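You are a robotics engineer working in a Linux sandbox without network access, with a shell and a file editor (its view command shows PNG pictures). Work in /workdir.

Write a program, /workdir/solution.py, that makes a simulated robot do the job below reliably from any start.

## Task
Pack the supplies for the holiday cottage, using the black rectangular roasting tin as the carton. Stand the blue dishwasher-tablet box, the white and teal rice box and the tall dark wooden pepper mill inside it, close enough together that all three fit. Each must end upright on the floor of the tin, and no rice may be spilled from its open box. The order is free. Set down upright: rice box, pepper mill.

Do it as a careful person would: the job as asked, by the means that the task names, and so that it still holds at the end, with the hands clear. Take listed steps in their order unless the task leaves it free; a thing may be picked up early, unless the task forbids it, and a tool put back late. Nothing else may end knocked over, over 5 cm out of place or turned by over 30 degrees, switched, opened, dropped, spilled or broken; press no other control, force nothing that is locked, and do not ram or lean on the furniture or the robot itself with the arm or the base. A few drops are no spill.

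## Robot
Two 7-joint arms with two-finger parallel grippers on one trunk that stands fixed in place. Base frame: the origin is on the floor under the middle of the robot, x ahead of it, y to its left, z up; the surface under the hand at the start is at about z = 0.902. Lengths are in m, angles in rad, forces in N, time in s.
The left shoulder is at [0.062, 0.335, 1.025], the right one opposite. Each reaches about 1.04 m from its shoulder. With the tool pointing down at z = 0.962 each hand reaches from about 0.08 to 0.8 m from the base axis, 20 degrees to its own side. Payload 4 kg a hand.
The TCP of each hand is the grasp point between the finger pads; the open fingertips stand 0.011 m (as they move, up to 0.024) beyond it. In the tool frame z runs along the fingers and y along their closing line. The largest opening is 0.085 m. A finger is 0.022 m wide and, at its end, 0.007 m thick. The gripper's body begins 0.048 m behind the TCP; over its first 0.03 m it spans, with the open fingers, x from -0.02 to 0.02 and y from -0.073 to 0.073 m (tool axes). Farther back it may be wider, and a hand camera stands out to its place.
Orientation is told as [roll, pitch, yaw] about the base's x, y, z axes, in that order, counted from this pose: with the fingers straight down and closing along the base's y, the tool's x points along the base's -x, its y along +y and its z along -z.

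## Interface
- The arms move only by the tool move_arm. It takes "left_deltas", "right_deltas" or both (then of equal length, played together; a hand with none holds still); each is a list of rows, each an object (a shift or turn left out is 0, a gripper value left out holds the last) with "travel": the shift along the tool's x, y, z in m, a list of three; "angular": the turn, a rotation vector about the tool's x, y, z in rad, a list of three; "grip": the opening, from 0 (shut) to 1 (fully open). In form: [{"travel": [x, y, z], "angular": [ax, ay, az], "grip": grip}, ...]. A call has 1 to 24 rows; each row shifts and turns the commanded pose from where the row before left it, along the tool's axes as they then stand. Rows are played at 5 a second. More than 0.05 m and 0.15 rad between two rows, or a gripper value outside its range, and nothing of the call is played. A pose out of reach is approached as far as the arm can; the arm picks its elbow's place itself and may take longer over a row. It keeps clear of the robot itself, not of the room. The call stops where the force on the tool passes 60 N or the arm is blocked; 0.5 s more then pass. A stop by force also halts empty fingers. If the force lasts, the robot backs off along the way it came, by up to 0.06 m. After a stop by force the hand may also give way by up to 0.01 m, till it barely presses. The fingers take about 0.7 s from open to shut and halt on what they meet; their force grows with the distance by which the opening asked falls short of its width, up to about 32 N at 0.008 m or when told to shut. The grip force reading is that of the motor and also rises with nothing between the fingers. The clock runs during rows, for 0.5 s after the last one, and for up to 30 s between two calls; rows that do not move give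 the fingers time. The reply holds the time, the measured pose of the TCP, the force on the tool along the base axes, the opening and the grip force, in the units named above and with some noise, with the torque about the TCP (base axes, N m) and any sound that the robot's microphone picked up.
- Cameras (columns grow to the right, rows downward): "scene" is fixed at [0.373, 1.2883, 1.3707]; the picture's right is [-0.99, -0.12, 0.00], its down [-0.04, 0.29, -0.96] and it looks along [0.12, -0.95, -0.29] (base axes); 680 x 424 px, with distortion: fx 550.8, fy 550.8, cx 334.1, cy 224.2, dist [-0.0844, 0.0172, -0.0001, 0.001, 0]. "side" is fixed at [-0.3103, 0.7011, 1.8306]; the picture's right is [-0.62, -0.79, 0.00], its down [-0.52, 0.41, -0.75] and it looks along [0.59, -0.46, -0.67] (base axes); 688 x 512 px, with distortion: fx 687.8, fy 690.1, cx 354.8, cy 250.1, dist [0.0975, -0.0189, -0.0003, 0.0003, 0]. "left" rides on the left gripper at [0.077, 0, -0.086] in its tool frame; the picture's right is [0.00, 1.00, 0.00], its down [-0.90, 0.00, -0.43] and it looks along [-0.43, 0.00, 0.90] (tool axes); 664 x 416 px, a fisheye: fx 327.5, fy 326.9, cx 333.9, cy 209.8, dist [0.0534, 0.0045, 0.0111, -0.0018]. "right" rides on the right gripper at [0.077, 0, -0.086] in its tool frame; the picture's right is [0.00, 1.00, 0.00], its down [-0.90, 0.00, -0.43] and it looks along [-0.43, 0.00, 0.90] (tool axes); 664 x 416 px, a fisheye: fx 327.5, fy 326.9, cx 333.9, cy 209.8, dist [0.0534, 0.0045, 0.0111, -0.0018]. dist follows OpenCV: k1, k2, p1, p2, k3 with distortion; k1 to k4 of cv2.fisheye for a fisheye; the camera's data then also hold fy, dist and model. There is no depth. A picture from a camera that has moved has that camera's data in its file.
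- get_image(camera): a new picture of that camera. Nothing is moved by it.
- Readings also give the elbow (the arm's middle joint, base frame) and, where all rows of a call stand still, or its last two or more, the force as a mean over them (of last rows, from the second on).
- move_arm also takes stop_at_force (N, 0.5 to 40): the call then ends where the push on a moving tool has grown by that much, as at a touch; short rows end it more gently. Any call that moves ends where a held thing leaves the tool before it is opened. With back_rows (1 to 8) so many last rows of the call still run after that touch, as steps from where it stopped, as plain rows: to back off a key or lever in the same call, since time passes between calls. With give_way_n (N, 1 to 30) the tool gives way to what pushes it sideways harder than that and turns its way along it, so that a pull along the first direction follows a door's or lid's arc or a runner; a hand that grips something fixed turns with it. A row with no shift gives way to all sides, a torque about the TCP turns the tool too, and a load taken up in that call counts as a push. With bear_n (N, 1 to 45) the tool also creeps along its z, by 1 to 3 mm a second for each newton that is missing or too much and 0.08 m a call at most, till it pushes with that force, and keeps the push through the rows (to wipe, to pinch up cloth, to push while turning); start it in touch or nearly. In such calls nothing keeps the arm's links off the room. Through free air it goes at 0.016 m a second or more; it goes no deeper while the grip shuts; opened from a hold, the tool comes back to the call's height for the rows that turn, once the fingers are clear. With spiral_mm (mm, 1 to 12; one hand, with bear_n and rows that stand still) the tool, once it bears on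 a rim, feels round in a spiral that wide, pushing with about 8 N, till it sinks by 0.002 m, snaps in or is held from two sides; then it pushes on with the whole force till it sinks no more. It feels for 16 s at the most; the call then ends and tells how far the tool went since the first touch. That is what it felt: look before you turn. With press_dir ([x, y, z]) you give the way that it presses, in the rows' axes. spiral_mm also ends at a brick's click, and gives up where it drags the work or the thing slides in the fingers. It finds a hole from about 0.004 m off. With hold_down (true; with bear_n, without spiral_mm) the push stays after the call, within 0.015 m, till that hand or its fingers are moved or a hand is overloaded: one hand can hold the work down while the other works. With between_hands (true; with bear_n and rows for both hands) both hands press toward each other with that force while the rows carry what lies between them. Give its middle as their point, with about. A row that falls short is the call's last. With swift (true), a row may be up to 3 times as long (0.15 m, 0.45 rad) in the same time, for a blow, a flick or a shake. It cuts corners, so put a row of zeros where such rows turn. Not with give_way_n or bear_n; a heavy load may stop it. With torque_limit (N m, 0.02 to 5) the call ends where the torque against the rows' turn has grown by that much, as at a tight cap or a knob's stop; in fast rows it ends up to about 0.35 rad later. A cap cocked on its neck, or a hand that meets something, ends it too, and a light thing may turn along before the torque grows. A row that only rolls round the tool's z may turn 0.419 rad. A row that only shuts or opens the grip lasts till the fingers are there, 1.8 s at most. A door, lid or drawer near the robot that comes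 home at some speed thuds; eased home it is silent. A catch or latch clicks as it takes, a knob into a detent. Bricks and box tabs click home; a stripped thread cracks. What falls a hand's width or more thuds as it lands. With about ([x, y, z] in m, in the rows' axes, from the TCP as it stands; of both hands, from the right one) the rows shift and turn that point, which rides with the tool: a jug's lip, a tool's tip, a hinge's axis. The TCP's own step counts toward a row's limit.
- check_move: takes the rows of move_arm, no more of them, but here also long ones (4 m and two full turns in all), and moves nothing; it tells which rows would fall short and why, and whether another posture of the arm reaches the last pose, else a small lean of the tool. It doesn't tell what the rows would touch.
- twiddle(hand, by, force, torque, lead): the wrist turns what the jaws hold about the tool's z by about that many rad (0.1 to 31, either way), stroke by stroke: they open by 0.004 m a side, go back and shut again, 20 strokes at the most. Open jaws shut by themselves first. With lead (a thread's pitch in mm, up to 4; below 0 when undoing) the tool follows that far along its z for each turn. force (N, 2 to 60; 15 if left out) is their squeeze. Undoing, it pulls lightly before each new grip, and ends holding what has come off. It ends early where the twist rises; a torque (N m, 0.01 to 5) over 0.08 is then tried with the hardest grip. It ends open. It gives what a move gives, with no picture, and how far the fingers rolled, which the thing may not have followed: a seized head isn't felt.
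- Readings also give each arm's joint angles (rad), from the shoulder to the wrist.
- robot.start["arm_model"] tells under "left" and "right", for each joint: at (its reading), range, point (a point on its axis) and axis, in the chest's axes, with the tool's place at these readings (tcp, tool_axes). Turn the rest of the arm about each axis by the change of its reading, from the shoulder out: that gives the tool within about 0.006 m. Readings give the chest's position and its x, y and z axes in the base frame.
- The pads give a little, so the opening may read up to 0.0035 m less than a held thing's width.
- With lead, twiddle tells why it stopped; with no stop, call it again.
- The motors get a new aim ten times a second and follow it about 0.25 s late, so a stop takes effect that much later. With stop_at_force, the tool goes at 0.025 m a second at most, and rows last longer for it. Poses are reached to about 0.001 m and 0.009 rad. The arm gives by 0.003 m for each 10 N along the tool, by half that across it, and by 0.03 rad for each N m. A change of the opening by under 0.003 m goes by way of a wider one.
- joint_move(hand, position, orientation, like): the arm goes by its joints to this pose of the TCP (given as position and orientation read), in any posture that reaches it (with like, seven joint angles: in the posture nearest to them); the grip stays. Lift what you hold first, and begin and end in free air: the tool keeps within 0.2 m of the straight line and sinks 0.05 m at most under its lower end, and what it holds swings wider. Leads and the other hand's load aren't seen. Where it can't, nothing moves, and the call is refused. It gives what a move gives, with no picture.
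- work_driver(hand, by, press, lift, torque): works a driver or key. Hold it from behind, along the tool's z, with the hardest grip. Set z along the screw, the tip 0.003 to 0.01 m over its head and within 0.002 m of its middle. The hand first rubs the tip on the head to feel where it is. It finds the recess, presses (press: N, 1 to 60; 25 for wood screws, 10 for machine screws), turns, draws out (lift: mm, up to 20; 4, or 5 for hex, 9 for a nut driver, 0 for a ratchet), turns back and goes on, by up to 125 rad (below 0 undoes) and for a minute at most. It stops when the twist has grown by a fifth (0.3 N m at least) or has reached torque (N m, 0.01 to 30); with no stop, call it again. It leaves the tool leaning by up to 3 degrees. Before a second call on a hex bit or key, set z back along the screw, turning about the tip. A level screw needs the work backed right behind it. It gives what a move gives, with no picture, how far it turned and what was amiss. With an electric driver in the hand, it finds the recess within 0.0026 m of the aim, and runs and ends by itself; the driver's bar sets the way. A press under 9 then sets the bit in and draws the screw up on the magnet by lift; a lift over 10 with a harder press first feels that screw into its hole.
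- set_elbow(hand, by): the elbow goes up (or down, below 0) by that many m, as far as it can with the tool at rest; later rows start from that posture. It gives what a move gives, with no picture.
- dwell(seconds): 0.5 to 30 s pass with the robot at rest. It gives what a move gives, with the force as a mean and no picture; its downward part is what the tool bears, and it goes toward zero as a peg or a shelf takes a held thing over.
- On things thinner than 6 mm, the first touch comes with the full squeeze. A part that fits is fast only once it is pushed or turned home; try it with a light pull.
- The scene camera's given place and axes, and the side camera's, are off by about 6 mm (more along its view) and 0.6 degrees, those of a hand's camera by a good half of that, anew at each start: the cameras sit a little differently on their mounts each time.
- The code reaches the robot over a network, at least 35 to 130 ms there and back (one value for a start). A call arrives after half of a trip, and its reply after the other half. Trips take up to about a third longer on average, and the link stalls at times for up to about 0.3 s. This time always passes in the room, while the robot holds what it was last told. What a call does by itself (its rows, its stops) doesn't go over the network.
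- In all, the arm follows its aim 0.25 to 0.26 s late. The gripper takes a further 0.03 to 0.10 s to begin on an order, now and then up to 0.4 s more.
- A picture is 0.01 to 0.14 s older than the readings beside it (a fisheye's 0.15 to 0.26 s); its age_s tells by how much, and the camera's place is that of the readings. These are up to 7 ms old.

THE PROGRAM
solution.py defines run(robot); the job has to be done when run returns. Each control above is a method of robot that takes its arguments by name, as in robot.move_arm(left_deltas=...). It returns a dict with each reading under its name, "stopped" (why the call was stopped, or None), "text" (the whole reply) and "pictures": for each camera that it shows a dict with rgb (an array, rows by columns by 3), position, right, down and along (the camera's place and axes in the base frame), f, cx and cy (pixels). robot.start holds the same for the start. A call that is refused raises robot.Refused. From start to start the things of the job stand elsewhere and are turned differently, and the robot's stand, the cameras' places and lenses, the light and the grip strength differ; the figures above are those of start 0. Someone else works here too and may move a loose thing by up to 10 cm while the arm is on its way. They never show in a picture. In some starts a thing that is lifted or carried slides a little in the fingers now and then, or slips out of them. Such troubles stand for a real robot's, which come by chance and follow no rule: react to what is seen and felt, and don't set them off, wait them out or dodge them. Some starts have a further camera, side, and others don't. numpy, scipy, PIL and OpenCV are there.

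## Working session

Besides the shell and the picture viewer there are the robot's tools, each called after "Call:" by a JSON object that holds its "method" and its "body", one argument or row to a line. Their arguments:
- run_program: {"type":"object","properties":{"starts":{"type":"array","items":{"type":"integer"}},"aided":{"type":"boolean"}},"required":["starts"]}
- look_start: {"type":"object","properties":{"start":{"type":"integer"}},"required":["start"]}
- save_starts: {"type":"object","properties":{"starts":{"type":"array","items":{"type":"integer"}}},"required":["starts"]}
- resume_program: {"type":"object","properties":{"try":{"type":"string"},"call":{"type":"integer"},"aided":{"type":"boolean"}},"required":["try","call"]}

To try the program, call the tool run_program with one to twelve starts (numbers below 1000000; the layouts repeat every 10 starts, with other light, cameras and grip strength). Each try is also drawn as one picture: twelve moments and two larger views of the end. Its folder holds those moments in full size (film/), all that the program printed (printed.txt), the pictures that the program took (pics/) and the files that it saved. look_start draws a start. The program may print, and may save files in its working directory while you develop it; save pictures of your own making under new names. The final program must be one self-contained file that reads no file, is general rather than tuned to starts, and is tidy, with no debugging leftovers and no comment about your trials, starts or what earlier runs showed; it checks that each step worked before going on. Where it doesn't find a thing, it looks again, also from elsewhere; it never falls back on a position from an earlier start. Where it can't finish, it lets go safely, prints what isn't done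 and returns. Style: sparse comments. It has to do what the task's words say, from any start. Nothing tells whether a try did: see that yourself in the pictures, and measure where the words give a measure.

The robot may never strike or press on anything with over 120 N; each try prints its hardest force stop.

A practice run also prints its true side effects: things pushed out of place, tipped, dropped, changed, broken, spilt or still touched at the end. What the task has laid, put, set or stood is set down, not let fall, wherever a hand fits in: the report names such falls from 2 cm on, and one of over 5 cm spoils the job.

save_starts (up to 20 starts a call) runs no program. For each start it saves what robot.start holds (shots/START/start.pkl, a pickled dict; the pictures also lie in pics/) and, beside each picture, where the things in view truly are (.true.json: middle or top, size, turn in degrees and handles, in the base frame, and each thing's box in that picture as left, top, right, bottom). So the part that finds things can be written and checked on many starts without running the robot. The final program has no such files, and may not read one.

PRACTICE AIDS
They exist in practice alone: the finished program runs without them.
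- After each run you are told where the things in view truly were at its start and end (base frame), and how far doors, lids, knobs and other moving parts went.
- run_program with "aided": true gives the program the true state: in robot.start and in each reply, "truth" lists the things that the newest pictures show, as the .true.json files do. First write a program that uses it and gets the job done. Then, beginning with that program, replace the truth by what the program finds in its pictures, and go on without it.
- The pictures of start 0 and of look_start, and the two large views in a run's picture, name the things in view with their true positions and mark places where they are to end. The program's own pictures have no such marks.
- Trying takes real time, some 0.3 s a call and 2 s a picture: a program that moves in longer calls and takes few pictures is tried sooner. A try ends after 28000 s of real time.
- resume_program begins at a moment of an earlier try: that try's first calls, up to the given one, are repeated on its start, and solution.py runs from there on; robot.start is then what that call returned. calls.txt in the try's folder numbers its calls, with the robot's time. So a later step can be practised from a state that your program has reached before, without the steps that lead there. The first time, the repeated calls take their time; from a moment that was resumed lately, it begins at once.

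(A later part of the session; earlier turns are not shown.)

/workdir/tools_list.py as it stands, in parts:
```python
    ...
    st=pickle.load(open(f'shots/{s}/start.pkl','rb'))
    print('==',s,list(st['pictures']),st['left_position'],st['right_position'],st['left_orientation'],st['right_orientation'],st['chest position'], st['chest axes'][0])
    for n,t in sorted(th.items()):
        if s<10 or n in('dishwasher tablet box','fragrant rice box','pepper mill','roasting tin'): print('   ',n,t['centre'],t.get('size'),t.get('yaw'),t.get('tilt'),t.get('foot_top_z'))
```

View /workdir/v/a.jpg

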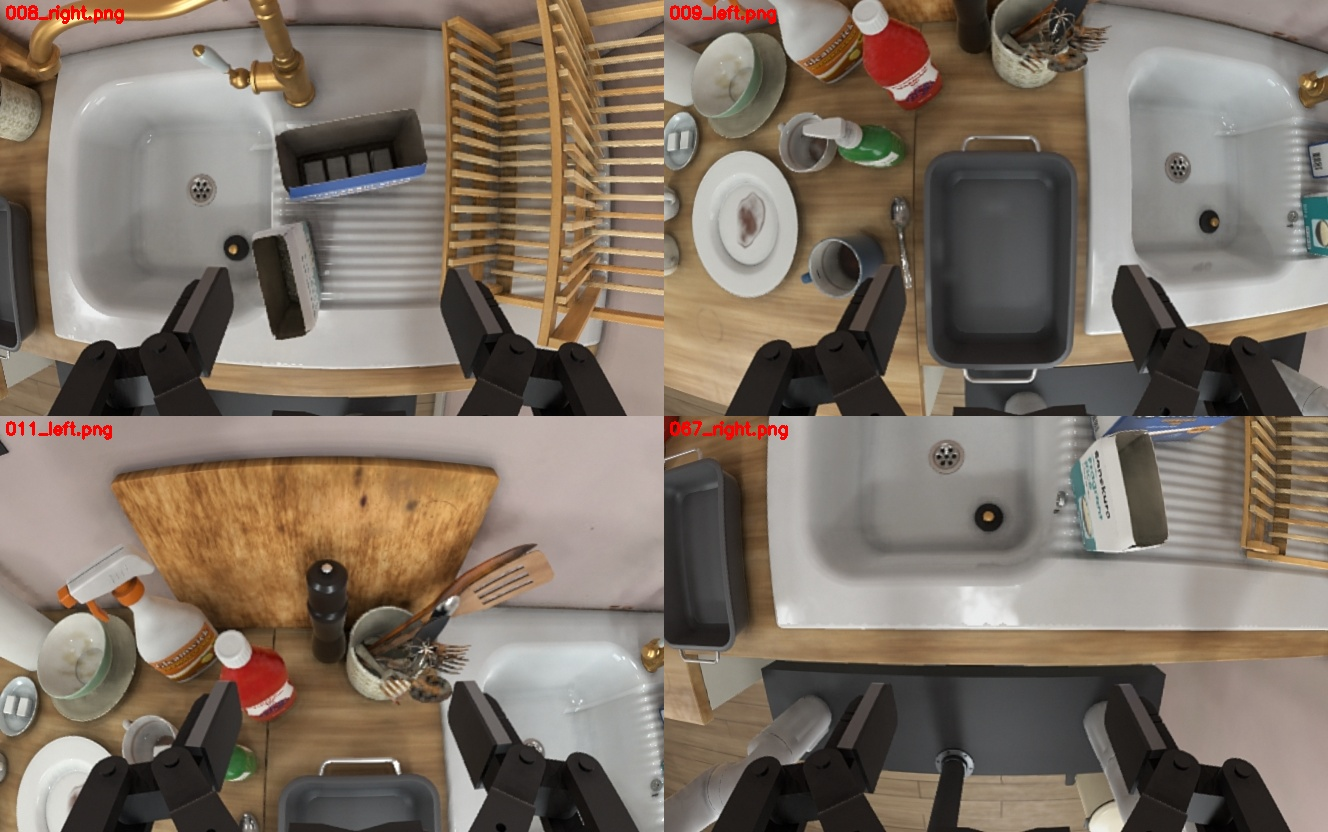

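```bash
cd /workdir
cat > motion.py <<'E'
import numpy as np
from scipy.spatial.transform import Rotation as Rot

DOWN = np.diag([-1.0, 1.0, -1.0])
STILL = {'travel': [0.0, 0.0, 0.0]}
JAWS = 0.085

def wrap(a, around=0.0, period=2*np.pi):
    return (a - around + period/2) % period - period/2 + around

def unit(a): return np.array([np.cos(a), np.sin(a)])

def pose(xy, z, heading, lean=0.0, roll=0.0):
    return np.array([xy[0], xy[1], z, heading, lean, roll], float)

def raised(q, dz):
    return q + [0, 0, dz, 0, 0, 0]

def axes(q):
    return Rot.from_euler('ZYX', [q[3], -q[4], q[5]]).as_matrix() @ np.diag([1.0, -1.0, -1.0])

class Arm:
    def __init__(s, robot, side):
        s.robot, s.side = robot, side
        s.shoulder = np.array(robot.start['chest position']) + np.array(robot.start['arm_model'][side]['point'][1])
        s.take(robot.start)
    def take(s, r):
        s.r = r
        s.p = np.array(r[s.side+'_position'])
        s.R = Rot.from_euler('xyz', r[s.side+'_orientation']).as_matrix() @ DOWN
        h, l, ro = Rot.from_matrix(s.R @ np.diag([1.0, -1.0, -1.0])).as_euler('ZYX')
        d = s.p - s.shoulder
        s.q = np.array([*s.p, wrap(h, np.arctan2(d[1], d[0])), -l, ro])
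        s.opening = r[s.side+'_opening']
        s.force = np.array(r[s.side+'_ft_force'])
        s.stopped = r['stopped']
        return r
    def margin(s, q):
        z = axes(q)[:, 2]
        w = q[:3] - 0.31*z - s.shoulder
        d = np.linalg.norm(w)
        if d > 0.733: return (0.733-d)/0.02
        w = w/d
        up = np.array([0,0,1.0]) - w[2]*w
        up /= np.linalg.norm(up)
        a = np.arccos(np.clip((0.3143**2+d*d-0.4208**2)/(2*0.3143*d), -1, 1))
        bend = np.arccos(np.clip((w*np.cos(a)-up*np.sin(a))@z, -1, 1))
        twist = abs(q[3]-np.arctan2(w[1], w[0]))
        return min((0.733-d)/0.02, (d-0.25)/0.02, (2.04-bend)/0.1, (bend-0.1)/0.1, (2.9-twist)/0.2)
    def rows(s, path, step, turn):
        out=[]; a=s.q
        for b in path:
            n = int(np.ceil(max(np.linalg.norm(b[:3]-a[:3])/step, np.linalg.norm(b[3:]-a[3:])/turn, 1)))
            t = np.linspace(0,1,n+1)
            if n>=2: t=np.r_[0,(np.arange(n)+0.5)/n,1]
            qs=[a+(b-a)*k for k in t]
            for u,v in zip(qs,qs[1:]):
                R=axes(u)
                out.append({'travel':(R.T@(v[:3]-u[:3])).tolist(),'angular':Rot.from_matrix(R.T@axes(v)).as_rotvec().tolist()})
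            a=b
        return out
    def go(s, *path, step=0.045, turn=0.14, width=None, touch=None, still=2):
        rows = s.rows(path, step, turn) + [dict(STILL) for _ in range(still)]
        if width is not None: rows[0]['grip']=min(width/JAWS,1.0)
        kw = {} if touch is None else {'stop_at_force': touch}
        for i in range(0, len(rows), 24):
            r = s.take(s.robot.move_arm(**{s.side+'_deltas': rows[i:i+24]}, **kw))
            if r['stopped']: break
        print(s.side, 'go', np.round(path[-1],3), 'err', np.round(s.q-path[-1],3), (r['stopped'] or '')[:150], r[s.side+'_joint angles'], 't', r['t'], r[s.side+'_ft_force'], s.opening, [ (k,v) for k,v in r.items() if 'sound' in k or 'hear' in k])
        return not r['stopped']
    def grip(s, width):
        r=s.take(s.robot.move_arm(**{s.side+'_deltas': [{**STILL,'grip':min(width/JAWS,1.0)}, STILL, STILL]}))
        print(s.side,'grip',width,s.opening,r[s.side+'_grasp_force'],r[s.side+'_ft_force'],r['stopped'])
    def unfold(s,q):
        d=q[:2]-s.shoulder[:2]; a=np.arctan2(d[1],d[0])*(1 if s.side=='right' else -1)
        r=s.take(s.robot.joint_move(hand=s.side,position=q[:3].tolist(),orientation=Rot.from_matrix(axes(q)@DOWN).as_euler('xyz').tolist(),like=[a,0.1,0,1.15,0,1.45,0]))
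        print(s.side,'jm',s.p,r['stopped'],r[s.side+'_joint angles'],r['t'])
E
cat > aided.py <<'E'

import pickle
NAMES={'tablet':'dishwasher tablet box','rice':'fragrant rice box','mill':'pepper mill','tin':'roasting tin'}
SIZE={'tablet':(0.15,0.072,0.175),'rice':(0.115,0.048,0.17)}
SLOT={'tablet':(0.029,-0.031,0.0),'rice':(-0.090,0.0,np.pi/2),'mill':(0.06,0.041,0)}

def outline(c,a,l,w,n=10):
    u,v=unit(a),unit(a+np.pi/2); t=np.linspace(-1,1,n)[:,None]
    return np.vstack([c+u*t*l/2+v*w/2,c+u*t*l/2-v*w/2,c+v*t*w/2+u*l/2,c+v*t*w/2-u*l/2])
def dist(P,c,a,l,w):
    q=np.abs(np.stack([(P-c)@unit(a),(P-c)@unit(a+np.pi/2)],-1))-[l/2,w/2]
    return np.linalg.norm(np.maximum(q,0),axis=-1)+np.minimum(q.max(-1),0)

class Job:
    def __init__(s,robot):
        s.robot=robot; s.L=Arm(robot,'left'); s.R=Arm(robot,'right'); s.T={}; s.log=[]
        s.truth(robot.start)
    def truth(s,r):
        for t in r.get('truth',[]):
            for k,n in NAMES.items():
                if t['name']==n and 'centre' in t:
                    if k in s.T and (np.linalg.norm(np.array(t['centre'])-s.T[k]['centre'])>0.002): print('   TRUTH',k,t['centre'],t['yaw'],t['tilt'],t['foot_top_z'])
                    s.T[k]=t
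    def look(s,arm,tag,cam=None):
        r=s.robot.get_image(camera=cam or arm.side); s.truth(r)
        p=dict(r['pictures'][cam or arm.side]); 
        s.log.append(dict(tag=tag,side=cam or arm.side,pic=p,truth=dict(s.T),seen=[t['name'] for t in r['truth']],q=arm.q.copy(),opening=arm.opening,p=arm.p.copy(),R=arm.R.copy()))
    def at(s,k):
        t=s.T[k]; return np.array(t['centre'][:2]),np.radians(t['yaw']),t['centre'][2]+t['size'][2]/2
    def box_grasp(s,arm,k):
        c,a,top=s.at(k); best=None
        for h in a+np.pi*np.arange(-3,4):
            for lean in (0.3,0.15,0.45):
                for roll in (0,0.08,-0.08,0.16,-0.16):
                    q=pose(c,top-0.019,h,lean,roll)
                    m=min(arm.margin(q),arm.margin(raised(q,0.05)),1.0)
                    cost=-m*2+abs(lean-0.3)+8*abs(roll)-0.3*unit(h)@(np.array([0.8,-0.6]) if arm is s.R else np.array([0,-1]))
                    if best is None or cost<best[0]: best=(cost,q,m)
        print('grasp',k,best)
        return best[1]
    def pick_box(s,arm,k):
        W=SIZE[k][1]
        for _ in range(4):
            q=s.box_grasp(arm,k); c0=s.at(k)[0]
            v=raised(q,0.12); v[4]=0.4; v[5]=0
            while arm.margin(v)<0.7: v[:2]+=0.01*(arm.shoulder[:2]-v[:2])/np.linalg.norm(arm.shoulder[:2]-v[:2])
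            arm.go(v,width=JAWS,still=3); s.look(arm,'view '+k)
            if np.linalg.norm(s.at(k)[0]-c0)>0.003: continue
            arm.go(raised(q,0.05),width=W+0.018,still=3); s.look(arm,'pre '+k)
            if np.linalg.norm(s.at(k)[0]-c0)>0.003: arm.go(v); continue
            if not arm.go(q,step=0.005,touch=4): arm.go(raised(q,0.05)); continue
            s.look(arm,'at '+k)
            arm.grip(0)
            if abs(arm.opening-W)>0.006: arm.grip(W+0.018); arm.go(raised(q,0.05)); continue
            return q
        raise RuntimeError('no grasp')
    def route(s,k,other,goal):
        c,a,_=s.at(k); L,W,_=SIZE[k]; best=None
        for d in (0.06,0.1,0.14):
            for b in np.radians(np.arange(80,200,10)):
                via=c+d*unit(b)
                for g in (wrap(np.pi/2,a,np.pi),):
                    clear=1
                    if other:
                        oc,oa,_=s.at(other)
                        d0=dist(outline(c,a,L,W),oc,oa,*SIZE[other][:2]).min()
                        for t in np.linspace(0.1,1,10):
                            clear=min(clear,dist(outline(c+(via-c)*t,a,L,W),oc,oa,*SIZE[other][:2]).min()+0.03*(1-t),dist(outline(via+(goal-via)*t,a+(g-a)*t,L,W),oc,oa,*SIZE[other][:2]).min())
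                    cost=-min(clear,0.04)*20+d+np.linalg.norm(goal-via)
                    if best is None or cost<best[0]: best=(cost,via,clear)
        return best
    def put(s,arm,q,W,tag):
        ok=arm.go(raised(q,-0.012),step=0.005,touch=3,still=0)
        print('put',tag,'touch',not ok,'dz',arm.q[2]-q[2])
        s.look(arm,'put '+tag)
        arm.grip(W+0.012)
        s.look(arm,'released '+tag)
        arm.go(raised(arm.q,0.06),step=0.015)
    def to_ledge(s,k,other):
        R=s.R; W=SIZE[k][1]
        for _ in range(3):
            q=s.pick_box(R,k); top=s.at(k)[2]
            _,via,clear=s.route(k,other,s.ledge); print('route',via,clear)
            up=raised(q,0.04); up[5]=0
            R.go(up,step=0.012); s.look(R,'lifted '+k)
            if R.opening<0.02: print('LOST'); R.grip(JAWS); R.go(raised(q,0.06)); s.look(R,'lost'); continue
            end=pose(s.ledge,up[2],wrap(np.pi/2,q[3],np.pi),q[4])
            R.go(pose(via,up[2],q[3],q[4]),end,step=0.025,turn=0.12); s.look(R,'carried '+k)
            if R.opening<0.02: print('LOST'); R.grip(JAWS); R.go(raised(R.q,0.06)); s.look(R,'lost'); continue
            end[2]=0.912+SIZE[k][2]-(top-q[2])
            s.put(R,end,W,'ledge '+k)
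            R.go(raised(R.q,0.06),width=JAWS,still=3); s.look(R,'after ledge '+k)
            R.go(pose([0.45,-0.3],1.27,0,0.44),still=3); s.look(R,'survey')
            return
        raise RuntimeError('lost')
    def slot(s,k):
        c,a,_=s.at('tin'); a=wrap(a,0,np.pi); u,v,b=SLOT[k]
        return c+u*unit(a)+v*unit(a+np.pi/2),a-b
    def to_tin(s,k):
        L=s.L; W=SIZE[k][1]
        for _ in range(3):
            L.go(pose(s.ledge+[0,0.06],1.25,-1.2,0.4),still=3); s.look(L,'ledge view '+k)
            q=s.pick_box(L,k); top=s.at(k)[2]; hang=SIZE[k][2]-(top-q[2])
            z=0.969+0.03+hang
            L.go(pose(q,z,q[3],q[4]),step=0.015); s.look(L,'lifted '+k)
            if L.opening<0.02: print('LOST'); L.grip(JAWS); L.go(raised(L.q,0.06)); s.look(L,'lost'); continue
            c,h=s.slot(k)
            L.go(pose(c-[0,0.17],z,h,q[4]),step=0.025,turn=0.12,still=3); s.look(L,'beside '+k)
            if L.opening<0.02: print('LOST'); L.grip(JAWS); L.go(raised(L.q,0.06)); s.look(L,'lost'); continue
            c,h=s.slot(k)
            L.go(pose(c,z,h,q[4]),step=0.02,still=3); s.look(L,'over '+k)
            if L.opening<0.02: print('LOST'); L.grip(JAWS); L.go(raised(L.q,0.06)); s.look(L,'lost'); continue
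            c,h=s.slot(k)
            s.put(L,pose(c,0.908+hang,h,q[4]),W,'tin '+k)
            t=s.at('tin')[0]
            L.go(pose(t+[0.0,0],1.27,0,0.44),width=JAWS,still=3); s.look(L,'packed '+k)
            return
        raise RuntimeError('lost')
    def mill(s):
        L=s.L
        for _ in range(4):
            c,_,top=s.at('mill'); foot=top-0.155
            for lean in np.arange(0.6,1.2,0.05):
                q=pose(c,foot+0.183,0,lean)
                if L.margin(raised(q,0.15))>0.8: break
            L.go(pose(c-[0.17,0.06],1.27,0.2,0.9),still=3); s.look(L,'mill view')
            L.go(pose(c-[0.15,-0.06],1.27,-0.3,0.9),still=3); s.look(L,'mill view')
            if np.linalg.norm(s.at('mill')[0]-c)>0.003: continue
            pre=q+[-0.04,0,0.07,0,0,0]
            L.go(pre,width=0.066,still=3); s.look(L,'pre mill')
            if np.linalg.norm(s.at('mill')[0]-c)>0.003: continue
            if not L.go(q,step=0.005,touch=3): L.go(pre); continue
            s.look(L,'at mill')
            L.grip(0)
            if L.opening<0.03: L.grip(0.066); L.go(pre); continue
            L.go(raised(q,0.15),step=0.015); s.look(L,'lifted mill')
            if L.opening<0.02: print('LOST'); L.grip(JAWS); s.look(L,'lost'); continue
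            t,h=s.slot('mill')
            z=0.969+0.03+0.183
            a=wrap(s.at('tin')[1],0,np.pi)
            mid=t+0.08*unit(a)
            L.go(pose(mid,L.q[2],-0.4,lean),pose(t,z,a-1.2,lean),step=0.02,turn=0.1,still=3); s.look(L,'over mill')
            if L.opening<0.02: print('LOST'); L.grip(JAWS); s.look(L,'lost'); continue
            t,h=s.slot('mill')
            s.put(L,pose(t,0.908+0.183,a-1.2,lean),0.046,'tin mill')
            t=s.at('tin')[0]
            L.go(pose(t,1.27,0,0.44),width=JAWS,still=3); s.look(L,'packed mill')
            L.go(pose(t+[0,0.1],1.27,-0.8,0.44),still=3); s.look(L,'packed mill')
            return
    def main(s):
        L,R=s.L,s.R
        for a in (L,R): a.go(raised(a.q,max(0,1.2-a.q[2])))
        R.unfold(pose([0.45,-0.22],1.27,0,0.44)); L.unfold(pose([0.45,0.36],1.27,0,0.44))
        for q in [pose([0.45,-0.22],1.27,0,0.44),pose([0.57,-0.33],1.27,0,0.44),pose([0.58,-0.2],1.27,-1.0,0.44),pose([0.45,-0.33],1.27,0.9,0.5),pose([0.36,-0.06],1.25,0.3,0.4)]:
            R.go(q,still=3); s.look(R,'survey')
        R.go(pose([0.45,-0.3],1.27,0,0.44))
        for q in [pose([0.45,0.36],1.27,0,0.44),pose([0.5,0.5],1.27,-1.0,0.44),pose([0.5,0.32],1.27,0.8,0.5),pose([0.6,0.44],1.27,0,0.9)]:
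            L.go(q,still=3); s.look(L,'survey')
        L.go(pose([0.45,0.36],1.27,0,0.44))
        s.ledge=np.array([round((s.at('mill')[0][0]-0.772)/0.05)*0.05+0.345,-0.02])
        order=sorted([('rice','tablet'),('tablet','rice')],key=lambda o:s.route(*o,s.ledge)[0])[0]
        for k,other in zip(order,(order[1],None)):
            s.to_ledge(k,other); s.to_tin(k)
        s.mill()

def run(robot):
    j=Job(robot)
    try: j.main()
    finally: pickle.dump(j.log,open('log.pkl','wb'))
E
cat motion.py aided.py > solution.py
```

```text
(no output)
```

Call:
{"method": "run_program", "body": {
  "starts": [0],
  "aided": true
}}

```text
start 0: the program ran to its end; ended at 214 s after 130 calls; force stops 0; side effects: none; picture: runs/004_start0/film.png
truly, at the start (base frame, m): dishwasher tablet box middle [0.613, -0.297, 0.992], turned 101.0 degrees; roasting tin top [0.43, 0.39, 0.908], turned 0.0 degrees; fragrant rice box middle [0.478, -0.226, 0.989], turned 12.0 degrees; pepper mill middle [0.772, 0.431, 0.981], turned -90.0 degrees; roasting tin middle [0.43, 0.39, 0.936], turned 0.0 degrees; soap dispenser pump middle [0.59, 0.58, 1.062], slid to -0.0 (shut 0.0, open 0.013); teaspoon middle [0.45, 0.535, 0.911], turned 5.0 degrees; washing-up liquid cap middle [0.685, 0.515, 1.12], turned -55.0 degrees; mug middle [0.42, 0.62, 0.951], turned 110.0 degrees; soap dispenser middle [0.59, 0.57, 0.972], turned -90.0 degrees; table spoon middle [0.701, 0.343, 0.99], turned 129.0 degrees; small whisk middle [0.701, 0.332, 1.004], turned -69.0 degrees; washing-up liquid middle [0.685, 0.515, 1.015], turned -55.0 degrees; fork middle [0.716, 0.368, 0.984], turned -38.0 degrees; bowl scraper middle [0.726, 0.318, 0.997], turned -64.0 degrees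; coffee spoon middle [0.732, 0.352, 0.961], turned 115.0 degrees
truly, at the end (base frame, m): dishwasher tablet box middle [0.463, 0.359, 0.995], turned 180.0 degrees; roasting tin top [0.43, 0.39, 0.908], turned 0.0 degrees; fragrant rice box middle [0.341, 0.389, 0.993], turned 90.0 degrees; pepper mill middle [0.487, 0.433, 0.985], turned -159.0 degrees; pepper mill head middle [0.487, 0.433, 1.091], turned to 0.0 degrees (shut 0.0, open 360.0); soap dispenser pump middle [0.59, 0.58, 1.062], slid to -0.0 (shut 0.0, open 0.013); washing-up liquid cap middle [0.685, 0.515, 1.12], turned -55.0 degrees; tap spout middle [0.714, -0.16, 1.16], turned to -0.0 degrees (shut 0.0, open 40.0); mug middle [0.42, 0.62, 0.951], turned 110.0 degrees; roasting tin middle [0.43, 0.39, 0.936], turned 0.0 degrees; soap dispenser middle [0.59, 0.57, 0.972], turned -90.0 degrees; dishwasher tablet middle [0.415, 0.359, 0.932], turned 180.0 degrees; dishwasher tablet middle [0.447, 0.359, 0.932], turned 180.0 degrees; dishwasher tablet middle [0.479, 0.359, 0.932], turned 180.0 degrees; teaspoon middle [0.45, 0.535, 0.911], turned 5.0 degrees; dishwasher tablet middle [0.511, 0.358, 0.932], turned 180.0 degrees
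truly, parts that move: soap dispenser pump slides from 0 (shut) to 13 (open) mm: -0 at the start, -0 to -0 on the way, -0 at the end; pepper mill head turns from 0 (shut) to 360 (open) degrees: -0 at the start, -0 to -0 on the way, 0 at the end; tap spout turns from 0 (shut) to 40 (open) degrees: -0 at the start, -0 to -0 on the way, -0 at the end; tap lever turns from 0 (shut) to 30 (open) degrees: 0 at the start, 0 to 0 on the way, 0 at the end; cup shelf turns from 85 (shut) to 0 (open) degrees: -0 at the start, -0 to -0 on the way, -0 at the end; dish rack wing turns from 72 (shut) to 0 (open) degrees: -0 at the start, -0 to -0 on the way, -0 at the end; tap heat collar turns from 0 (shut) to 70 (open) degrees: 0 at the start, 0 to 0 on the way, 0 at the end; spray bottle trigger turns from 0 (shut) to 20 (open) degrees: -0 at the start, -0 to -0 on the way, -0 at the end
0.43 0.39 1.27 0.   0.44 0.  ] err [ 0.001 -0.     0.    -0.004  0.    -0.002]  [-0.08, -0.122, 0.14, 1.342, -0.082, 1.491, 0.216] t 176.4 [-0.5, -0.6, 0.9] 0.084 []
left go [0.602 0.371 1.27  0.2   0.9   0.   ] err [ 0.001 -0.    -0.     0.003  0.     0.002]  [-0.033, -0.017, -0.056, 1.536, 0.262, 0.754, -0.337] t 178.8 [0.5, 0.3, -0.5] 0.084 []
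left go [ 0.622  0.491  1.27  -0.3    0.9    0.   ] err [-0.001  0.    -0.001 -0.001  0.001  0.002]  [-0.581, 0.213, 0.049, 1.278, -0.773, 1.138, 1.073] t 181.7 [-0.5, -0.3, -0.5] 0.084 []
left go [0.732 0.431 1.156 0.    0.6   0.   ] err [-0.     0.     0.002 -0.004 -0.002 -0.   ]  [-0.112, 0.476, 0.175, 1.049, -0.251, 1.045, 0.307] t 184.0 [0.7, 0.8, 0.8] 0.066 []
left go [0.772 0.431 1.086 0.    0.6   0.   ] err [ 0.001  0.001  0.001 -0.004 -0.002 -0.   ]  [-0.112, 0.592, 0.157, 1.082, -0.269, 0.899, 0.325] t 188.7 [-0.4, 0.2, -0.1] 0.066 []
left grip 0 0.0445 31.5 [0.3, 0.0, 2.2] None
left go [0.772 0.431 1.236 0.    0.6   0.   ] err [-0.001  0.001 -0.001  0.     0.    -0.   ]  [-0.147, 0.675, 0.178, 0.442, -0.255, 1.443, 0.208] t 193.6 [-0.5, 0.4, -2.4] 0.0445 []
   TRUTH mill [0.771, 0.431, 1.129] -90.0 0 [1.051, 1.207]
left go [ 0.49   0.431  1.182 -1.2    0.6    0.   ] err [ 0.002  0.001  0.002  0.001 -0.003 -0.003]  [-0.653, 0.342, -0.047, 1.173, -0.572, 1.756, 1.737] t 199.1 [0.0, 0.3, -2.1] 0.0445 []
   TRUTH mill [0.49, 0.432, 1.077] -159.0 1 [0.999, 1.155]
left go [ 0.49   0.431  1.079 -1.2    0.6    0.   ] err [-0.001  0.     0.014  0.001 -0.003 -0.005] stopped in row 21 (left hand): the force on the tool changed by as much as was asked; the commanded pose now lies on the row's line, as far along as t [-0.639, 0.354, -0.017, 1.445, -0.569, 1.524, 1.902] t 203.9 [-0.2, -0.4, -2.1] 0.0445 []
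put tin mill touch True dz 0.0016000000000000458
   TRUTH mill [0.488, 0.432, 0.986] -159.0 1 [0.908, 1.064]
left grip 0.057999999999999996 0.0583 0.0 [0.0, -0.3, 0.6] None
left go [ 0.489  0.432  1.153 -1.199  0.597 -0.005] err [-0.001 -0.    -0.     0.     0.     0.   ]  [-0.641, 0.332, -0.019, 1.285, -0.572, 1.676, 1.805] t 207.7 [-0.3, 0.5, -0.2] 0.0583 []
left go [0.43 0.39 1.27 0.   0.44 0.  ] err [ 0.001  0.    -0.     0.004  0.007 -0.002]  [-0.583, -0.12, -0.262, 1.34, -0.166, 1.491, 0.29] t 210.9 [-1.3, 0.5, -0.4] 0.0851 []
left go [ 0.43  0.49  1.27 -0.8   0.44  0.  ] err [ 0.    -0.    -0.001 -0.003 -0.     0.   ]  [-0.745, 0.201, -0.003, 1.009, -0.464, 1.887, 1.389] t 213.6 [-0.8, -0.3, -0.1] 0.0851 []
```

View /workdir/runs/004_start0/film.png

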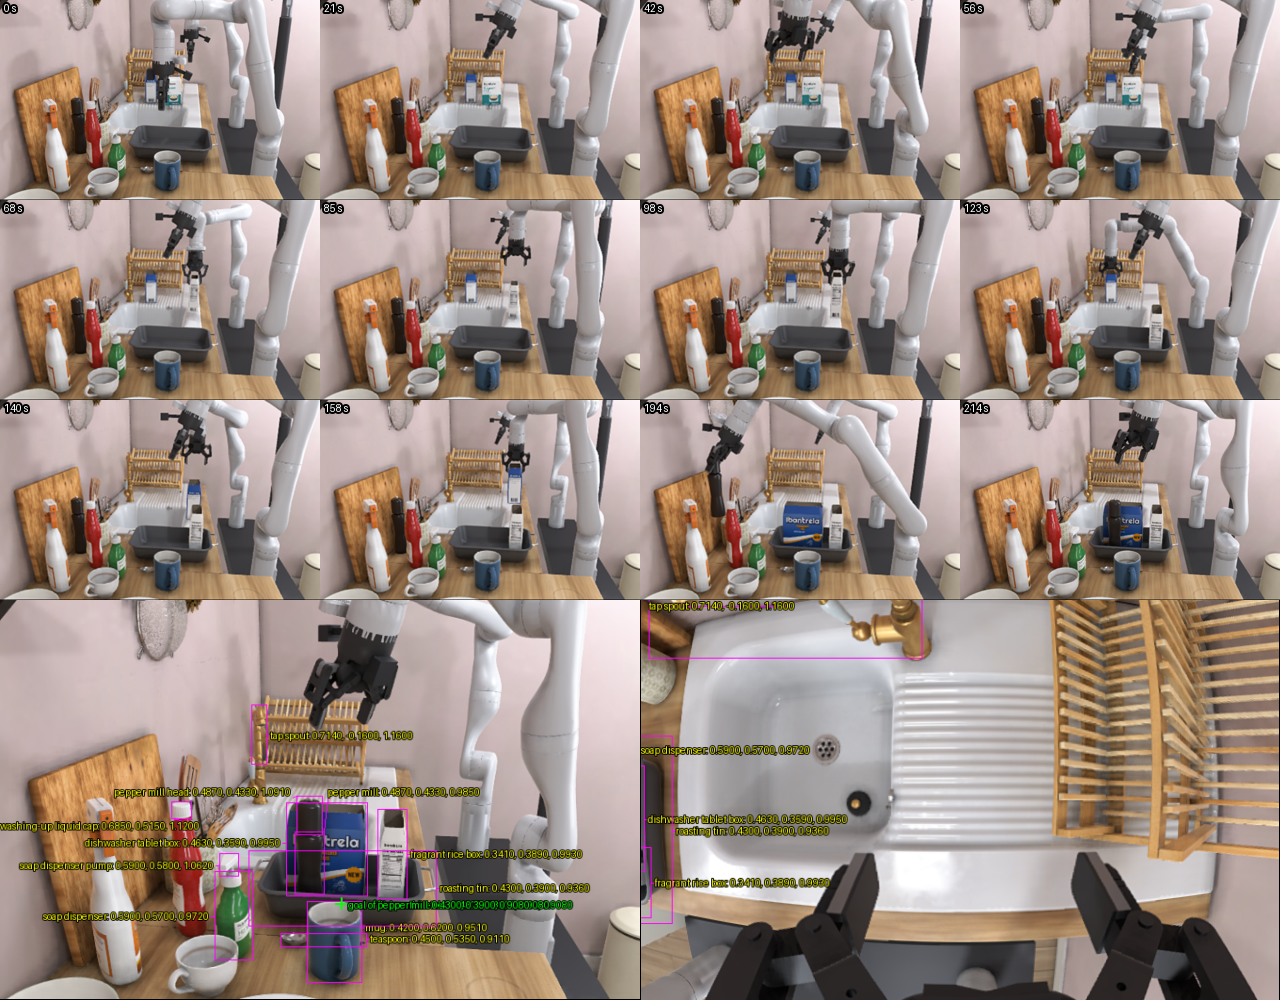

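```bash
cd /workdir; ls runs/004_start0; grep -v " go " runs/004_start0/printed.txt | cut -c1-200 | head -70
```

```text
calls.txt
film
film.png
log.pkl
pics
printed.txt
solution.py
right jm [ 0.4498 -0.2196  1.2698] None [0.456, -0.035, 0.049, 1.267, 0.175, 1.508, -0.379] 11.8
left jm [0.4504 0.3601 1.2699] None [-0.106, -0.084, 0.012, 1.312, -0.049, 1.478, 0.112] 20.6
grasp rice (np.float64(-2.197331319828917), array([ 0.478     , -0.226     ,  1.055     ,  0.20943951,  0.3       ,
        0.        ]), 1.0)
right grip 0 0.0462 30.7 [0.5, 0.0, -0.1] None
route [ 0.448      -0.17403848] 0.0541968338093978
   TRUTH rice [0.478, -0.226, 1.026] 11.0 1 [0.941, 1.112]
   TRUTH rice [0.347, -0.019, 1.029] 90.0 1 [0.943, 1.114]
put ledge rice touch True dz 0.0011999999999998678
   TRUTH rice [0.346, -0.02, 0.997] 90.0 1 [0.912, 1.083]
right grip 0.06 0.0606 0.0 [0.5, -1.0, -0.2] None
grasp rice (np.float64(-2.3), array([ 0.346     , -0.02      ,  1.063     , -1.57079633,  0.3       ,
        0.        ]), 1.0)
left grip 0 0.0462 30.7 [-1.0, 0.5, -0.7] None
   TRUTH rice [0.345, -0.023, 1.084] 90.0 0 [0.998, 1.169]
   TRUTH rice [0.34, 0.219, 1.085] 90.0 0 [1.0, 1.171]
   TRUTH rice [0.34, 0.388, 1.083] 90.0 0 [0.997, 1.168]
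put tin rice touch True dz 9.999999999976694e-05
   TRUTH rice [0.341, 0.389, 0.993] 90.0 0 [0.908, 1.078]
left grip 0.06 0.0607 0.0 [0.2, -0.3, 0.8] None
grasp tablet (np.float64(-2.2224870519109503), array([ 0.613     , -0.297     ,  1.0605    , -1.37881011,  0.3       ,
        0.        ]), 1.0)
right grip 0 0.0695 30.2 [0.6, 1.3, 2.3] None
route [ 0.57443274 -0.25103733] 1
   TRUTH tablet [0.613, -0.298, 1.032] 101.0 1 [0.943, 1.12]
   TRUTH tablet [0.346, -0.018, 1.034] 90.0 0 [0.946, 1.122]
put ledge tablet touch True dz 9.999999999998899e-05
   TRUTH tablet [0.345, -0.021, 1.0] 90.0 0 [0.912, 1.088]
right grip 0.08399999999999999 0.0844 0.2 [-0.1, -0.4, 0.0] None
grasp tablet (np.float64(-2.3), array([ 0.346     , -0.021     ,  1.0675    , -1.57079633,  0.3       ,
        0.        ]), 1.0)
left grip 0 0.0693 30.6 [-0.6, 0.5, 2.1] None
   TRUTH tablet [0.345, -0.023, 1.083] 90.0 0 [0.995, 1.171]
   TRUTH tablet [0.462, 0.19, 1.085] 180.0 0 [0.997, 1.173]
   TRUTH tablet [0.46, 0.357, 1.084] 180.0 1 [0.996, 1.172]
put tin tablet touch True dz 0.0024999999999999467
   TRUTH tablet [0.463, 0.359, 0.996] 180.0 1 [0.908, 1.084]
left grip 0.08399999999999999 0.084 0.1 [-0.2, 0.0, 1.0] None
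left grip 0 0.0445 31.5 [0.3, 0.0, 2.2] None
   TRUTH mill [0.771, 0.431, 1.129] -90.0 0 [1.051, 1.207]
   TRUTH mill [0.49, 0.432, 1.077] -159.0 1 [0.999, 1.155]
put tin mill touch True dz 0.0016000000000000458
   TRUTH mill [0.488, 0.432, 0.986] -159.0 1 [0.908, 1.064]
left grip 0.057999999999999996 0.0583 0.0 [0.0, -0.3, 0.6] None
```

```bash
cd /workdir; python3 - <<'E'
s=open('aided.py').read()
s=s.replace("""    j=Job(robot)
    try: j.main()
    finally: pickle.dump(j.log,open('log.pkl','wb'))""","""    import contextlib
    with open('dev.txt','w') as f, contextlib.redirect_stdout(f):
        j=Job(robot)
        try: j.main()
        finally: pickle.dump(j.log,open('log.pkl','wb'))""")
s=s.replace("""        p=dict(r['pictures'][cam or arm.side]); ""","""        p=dict(r['pictures'][cam or arm.side]); print('  look',len(s.log),tag)
        if tag=='lost': s.look(arm,'lost scene','scene')""")
open('aided.py','w').write(s)
E
cat motion.py aided.py > solution.py
```

```text
(no output)
```

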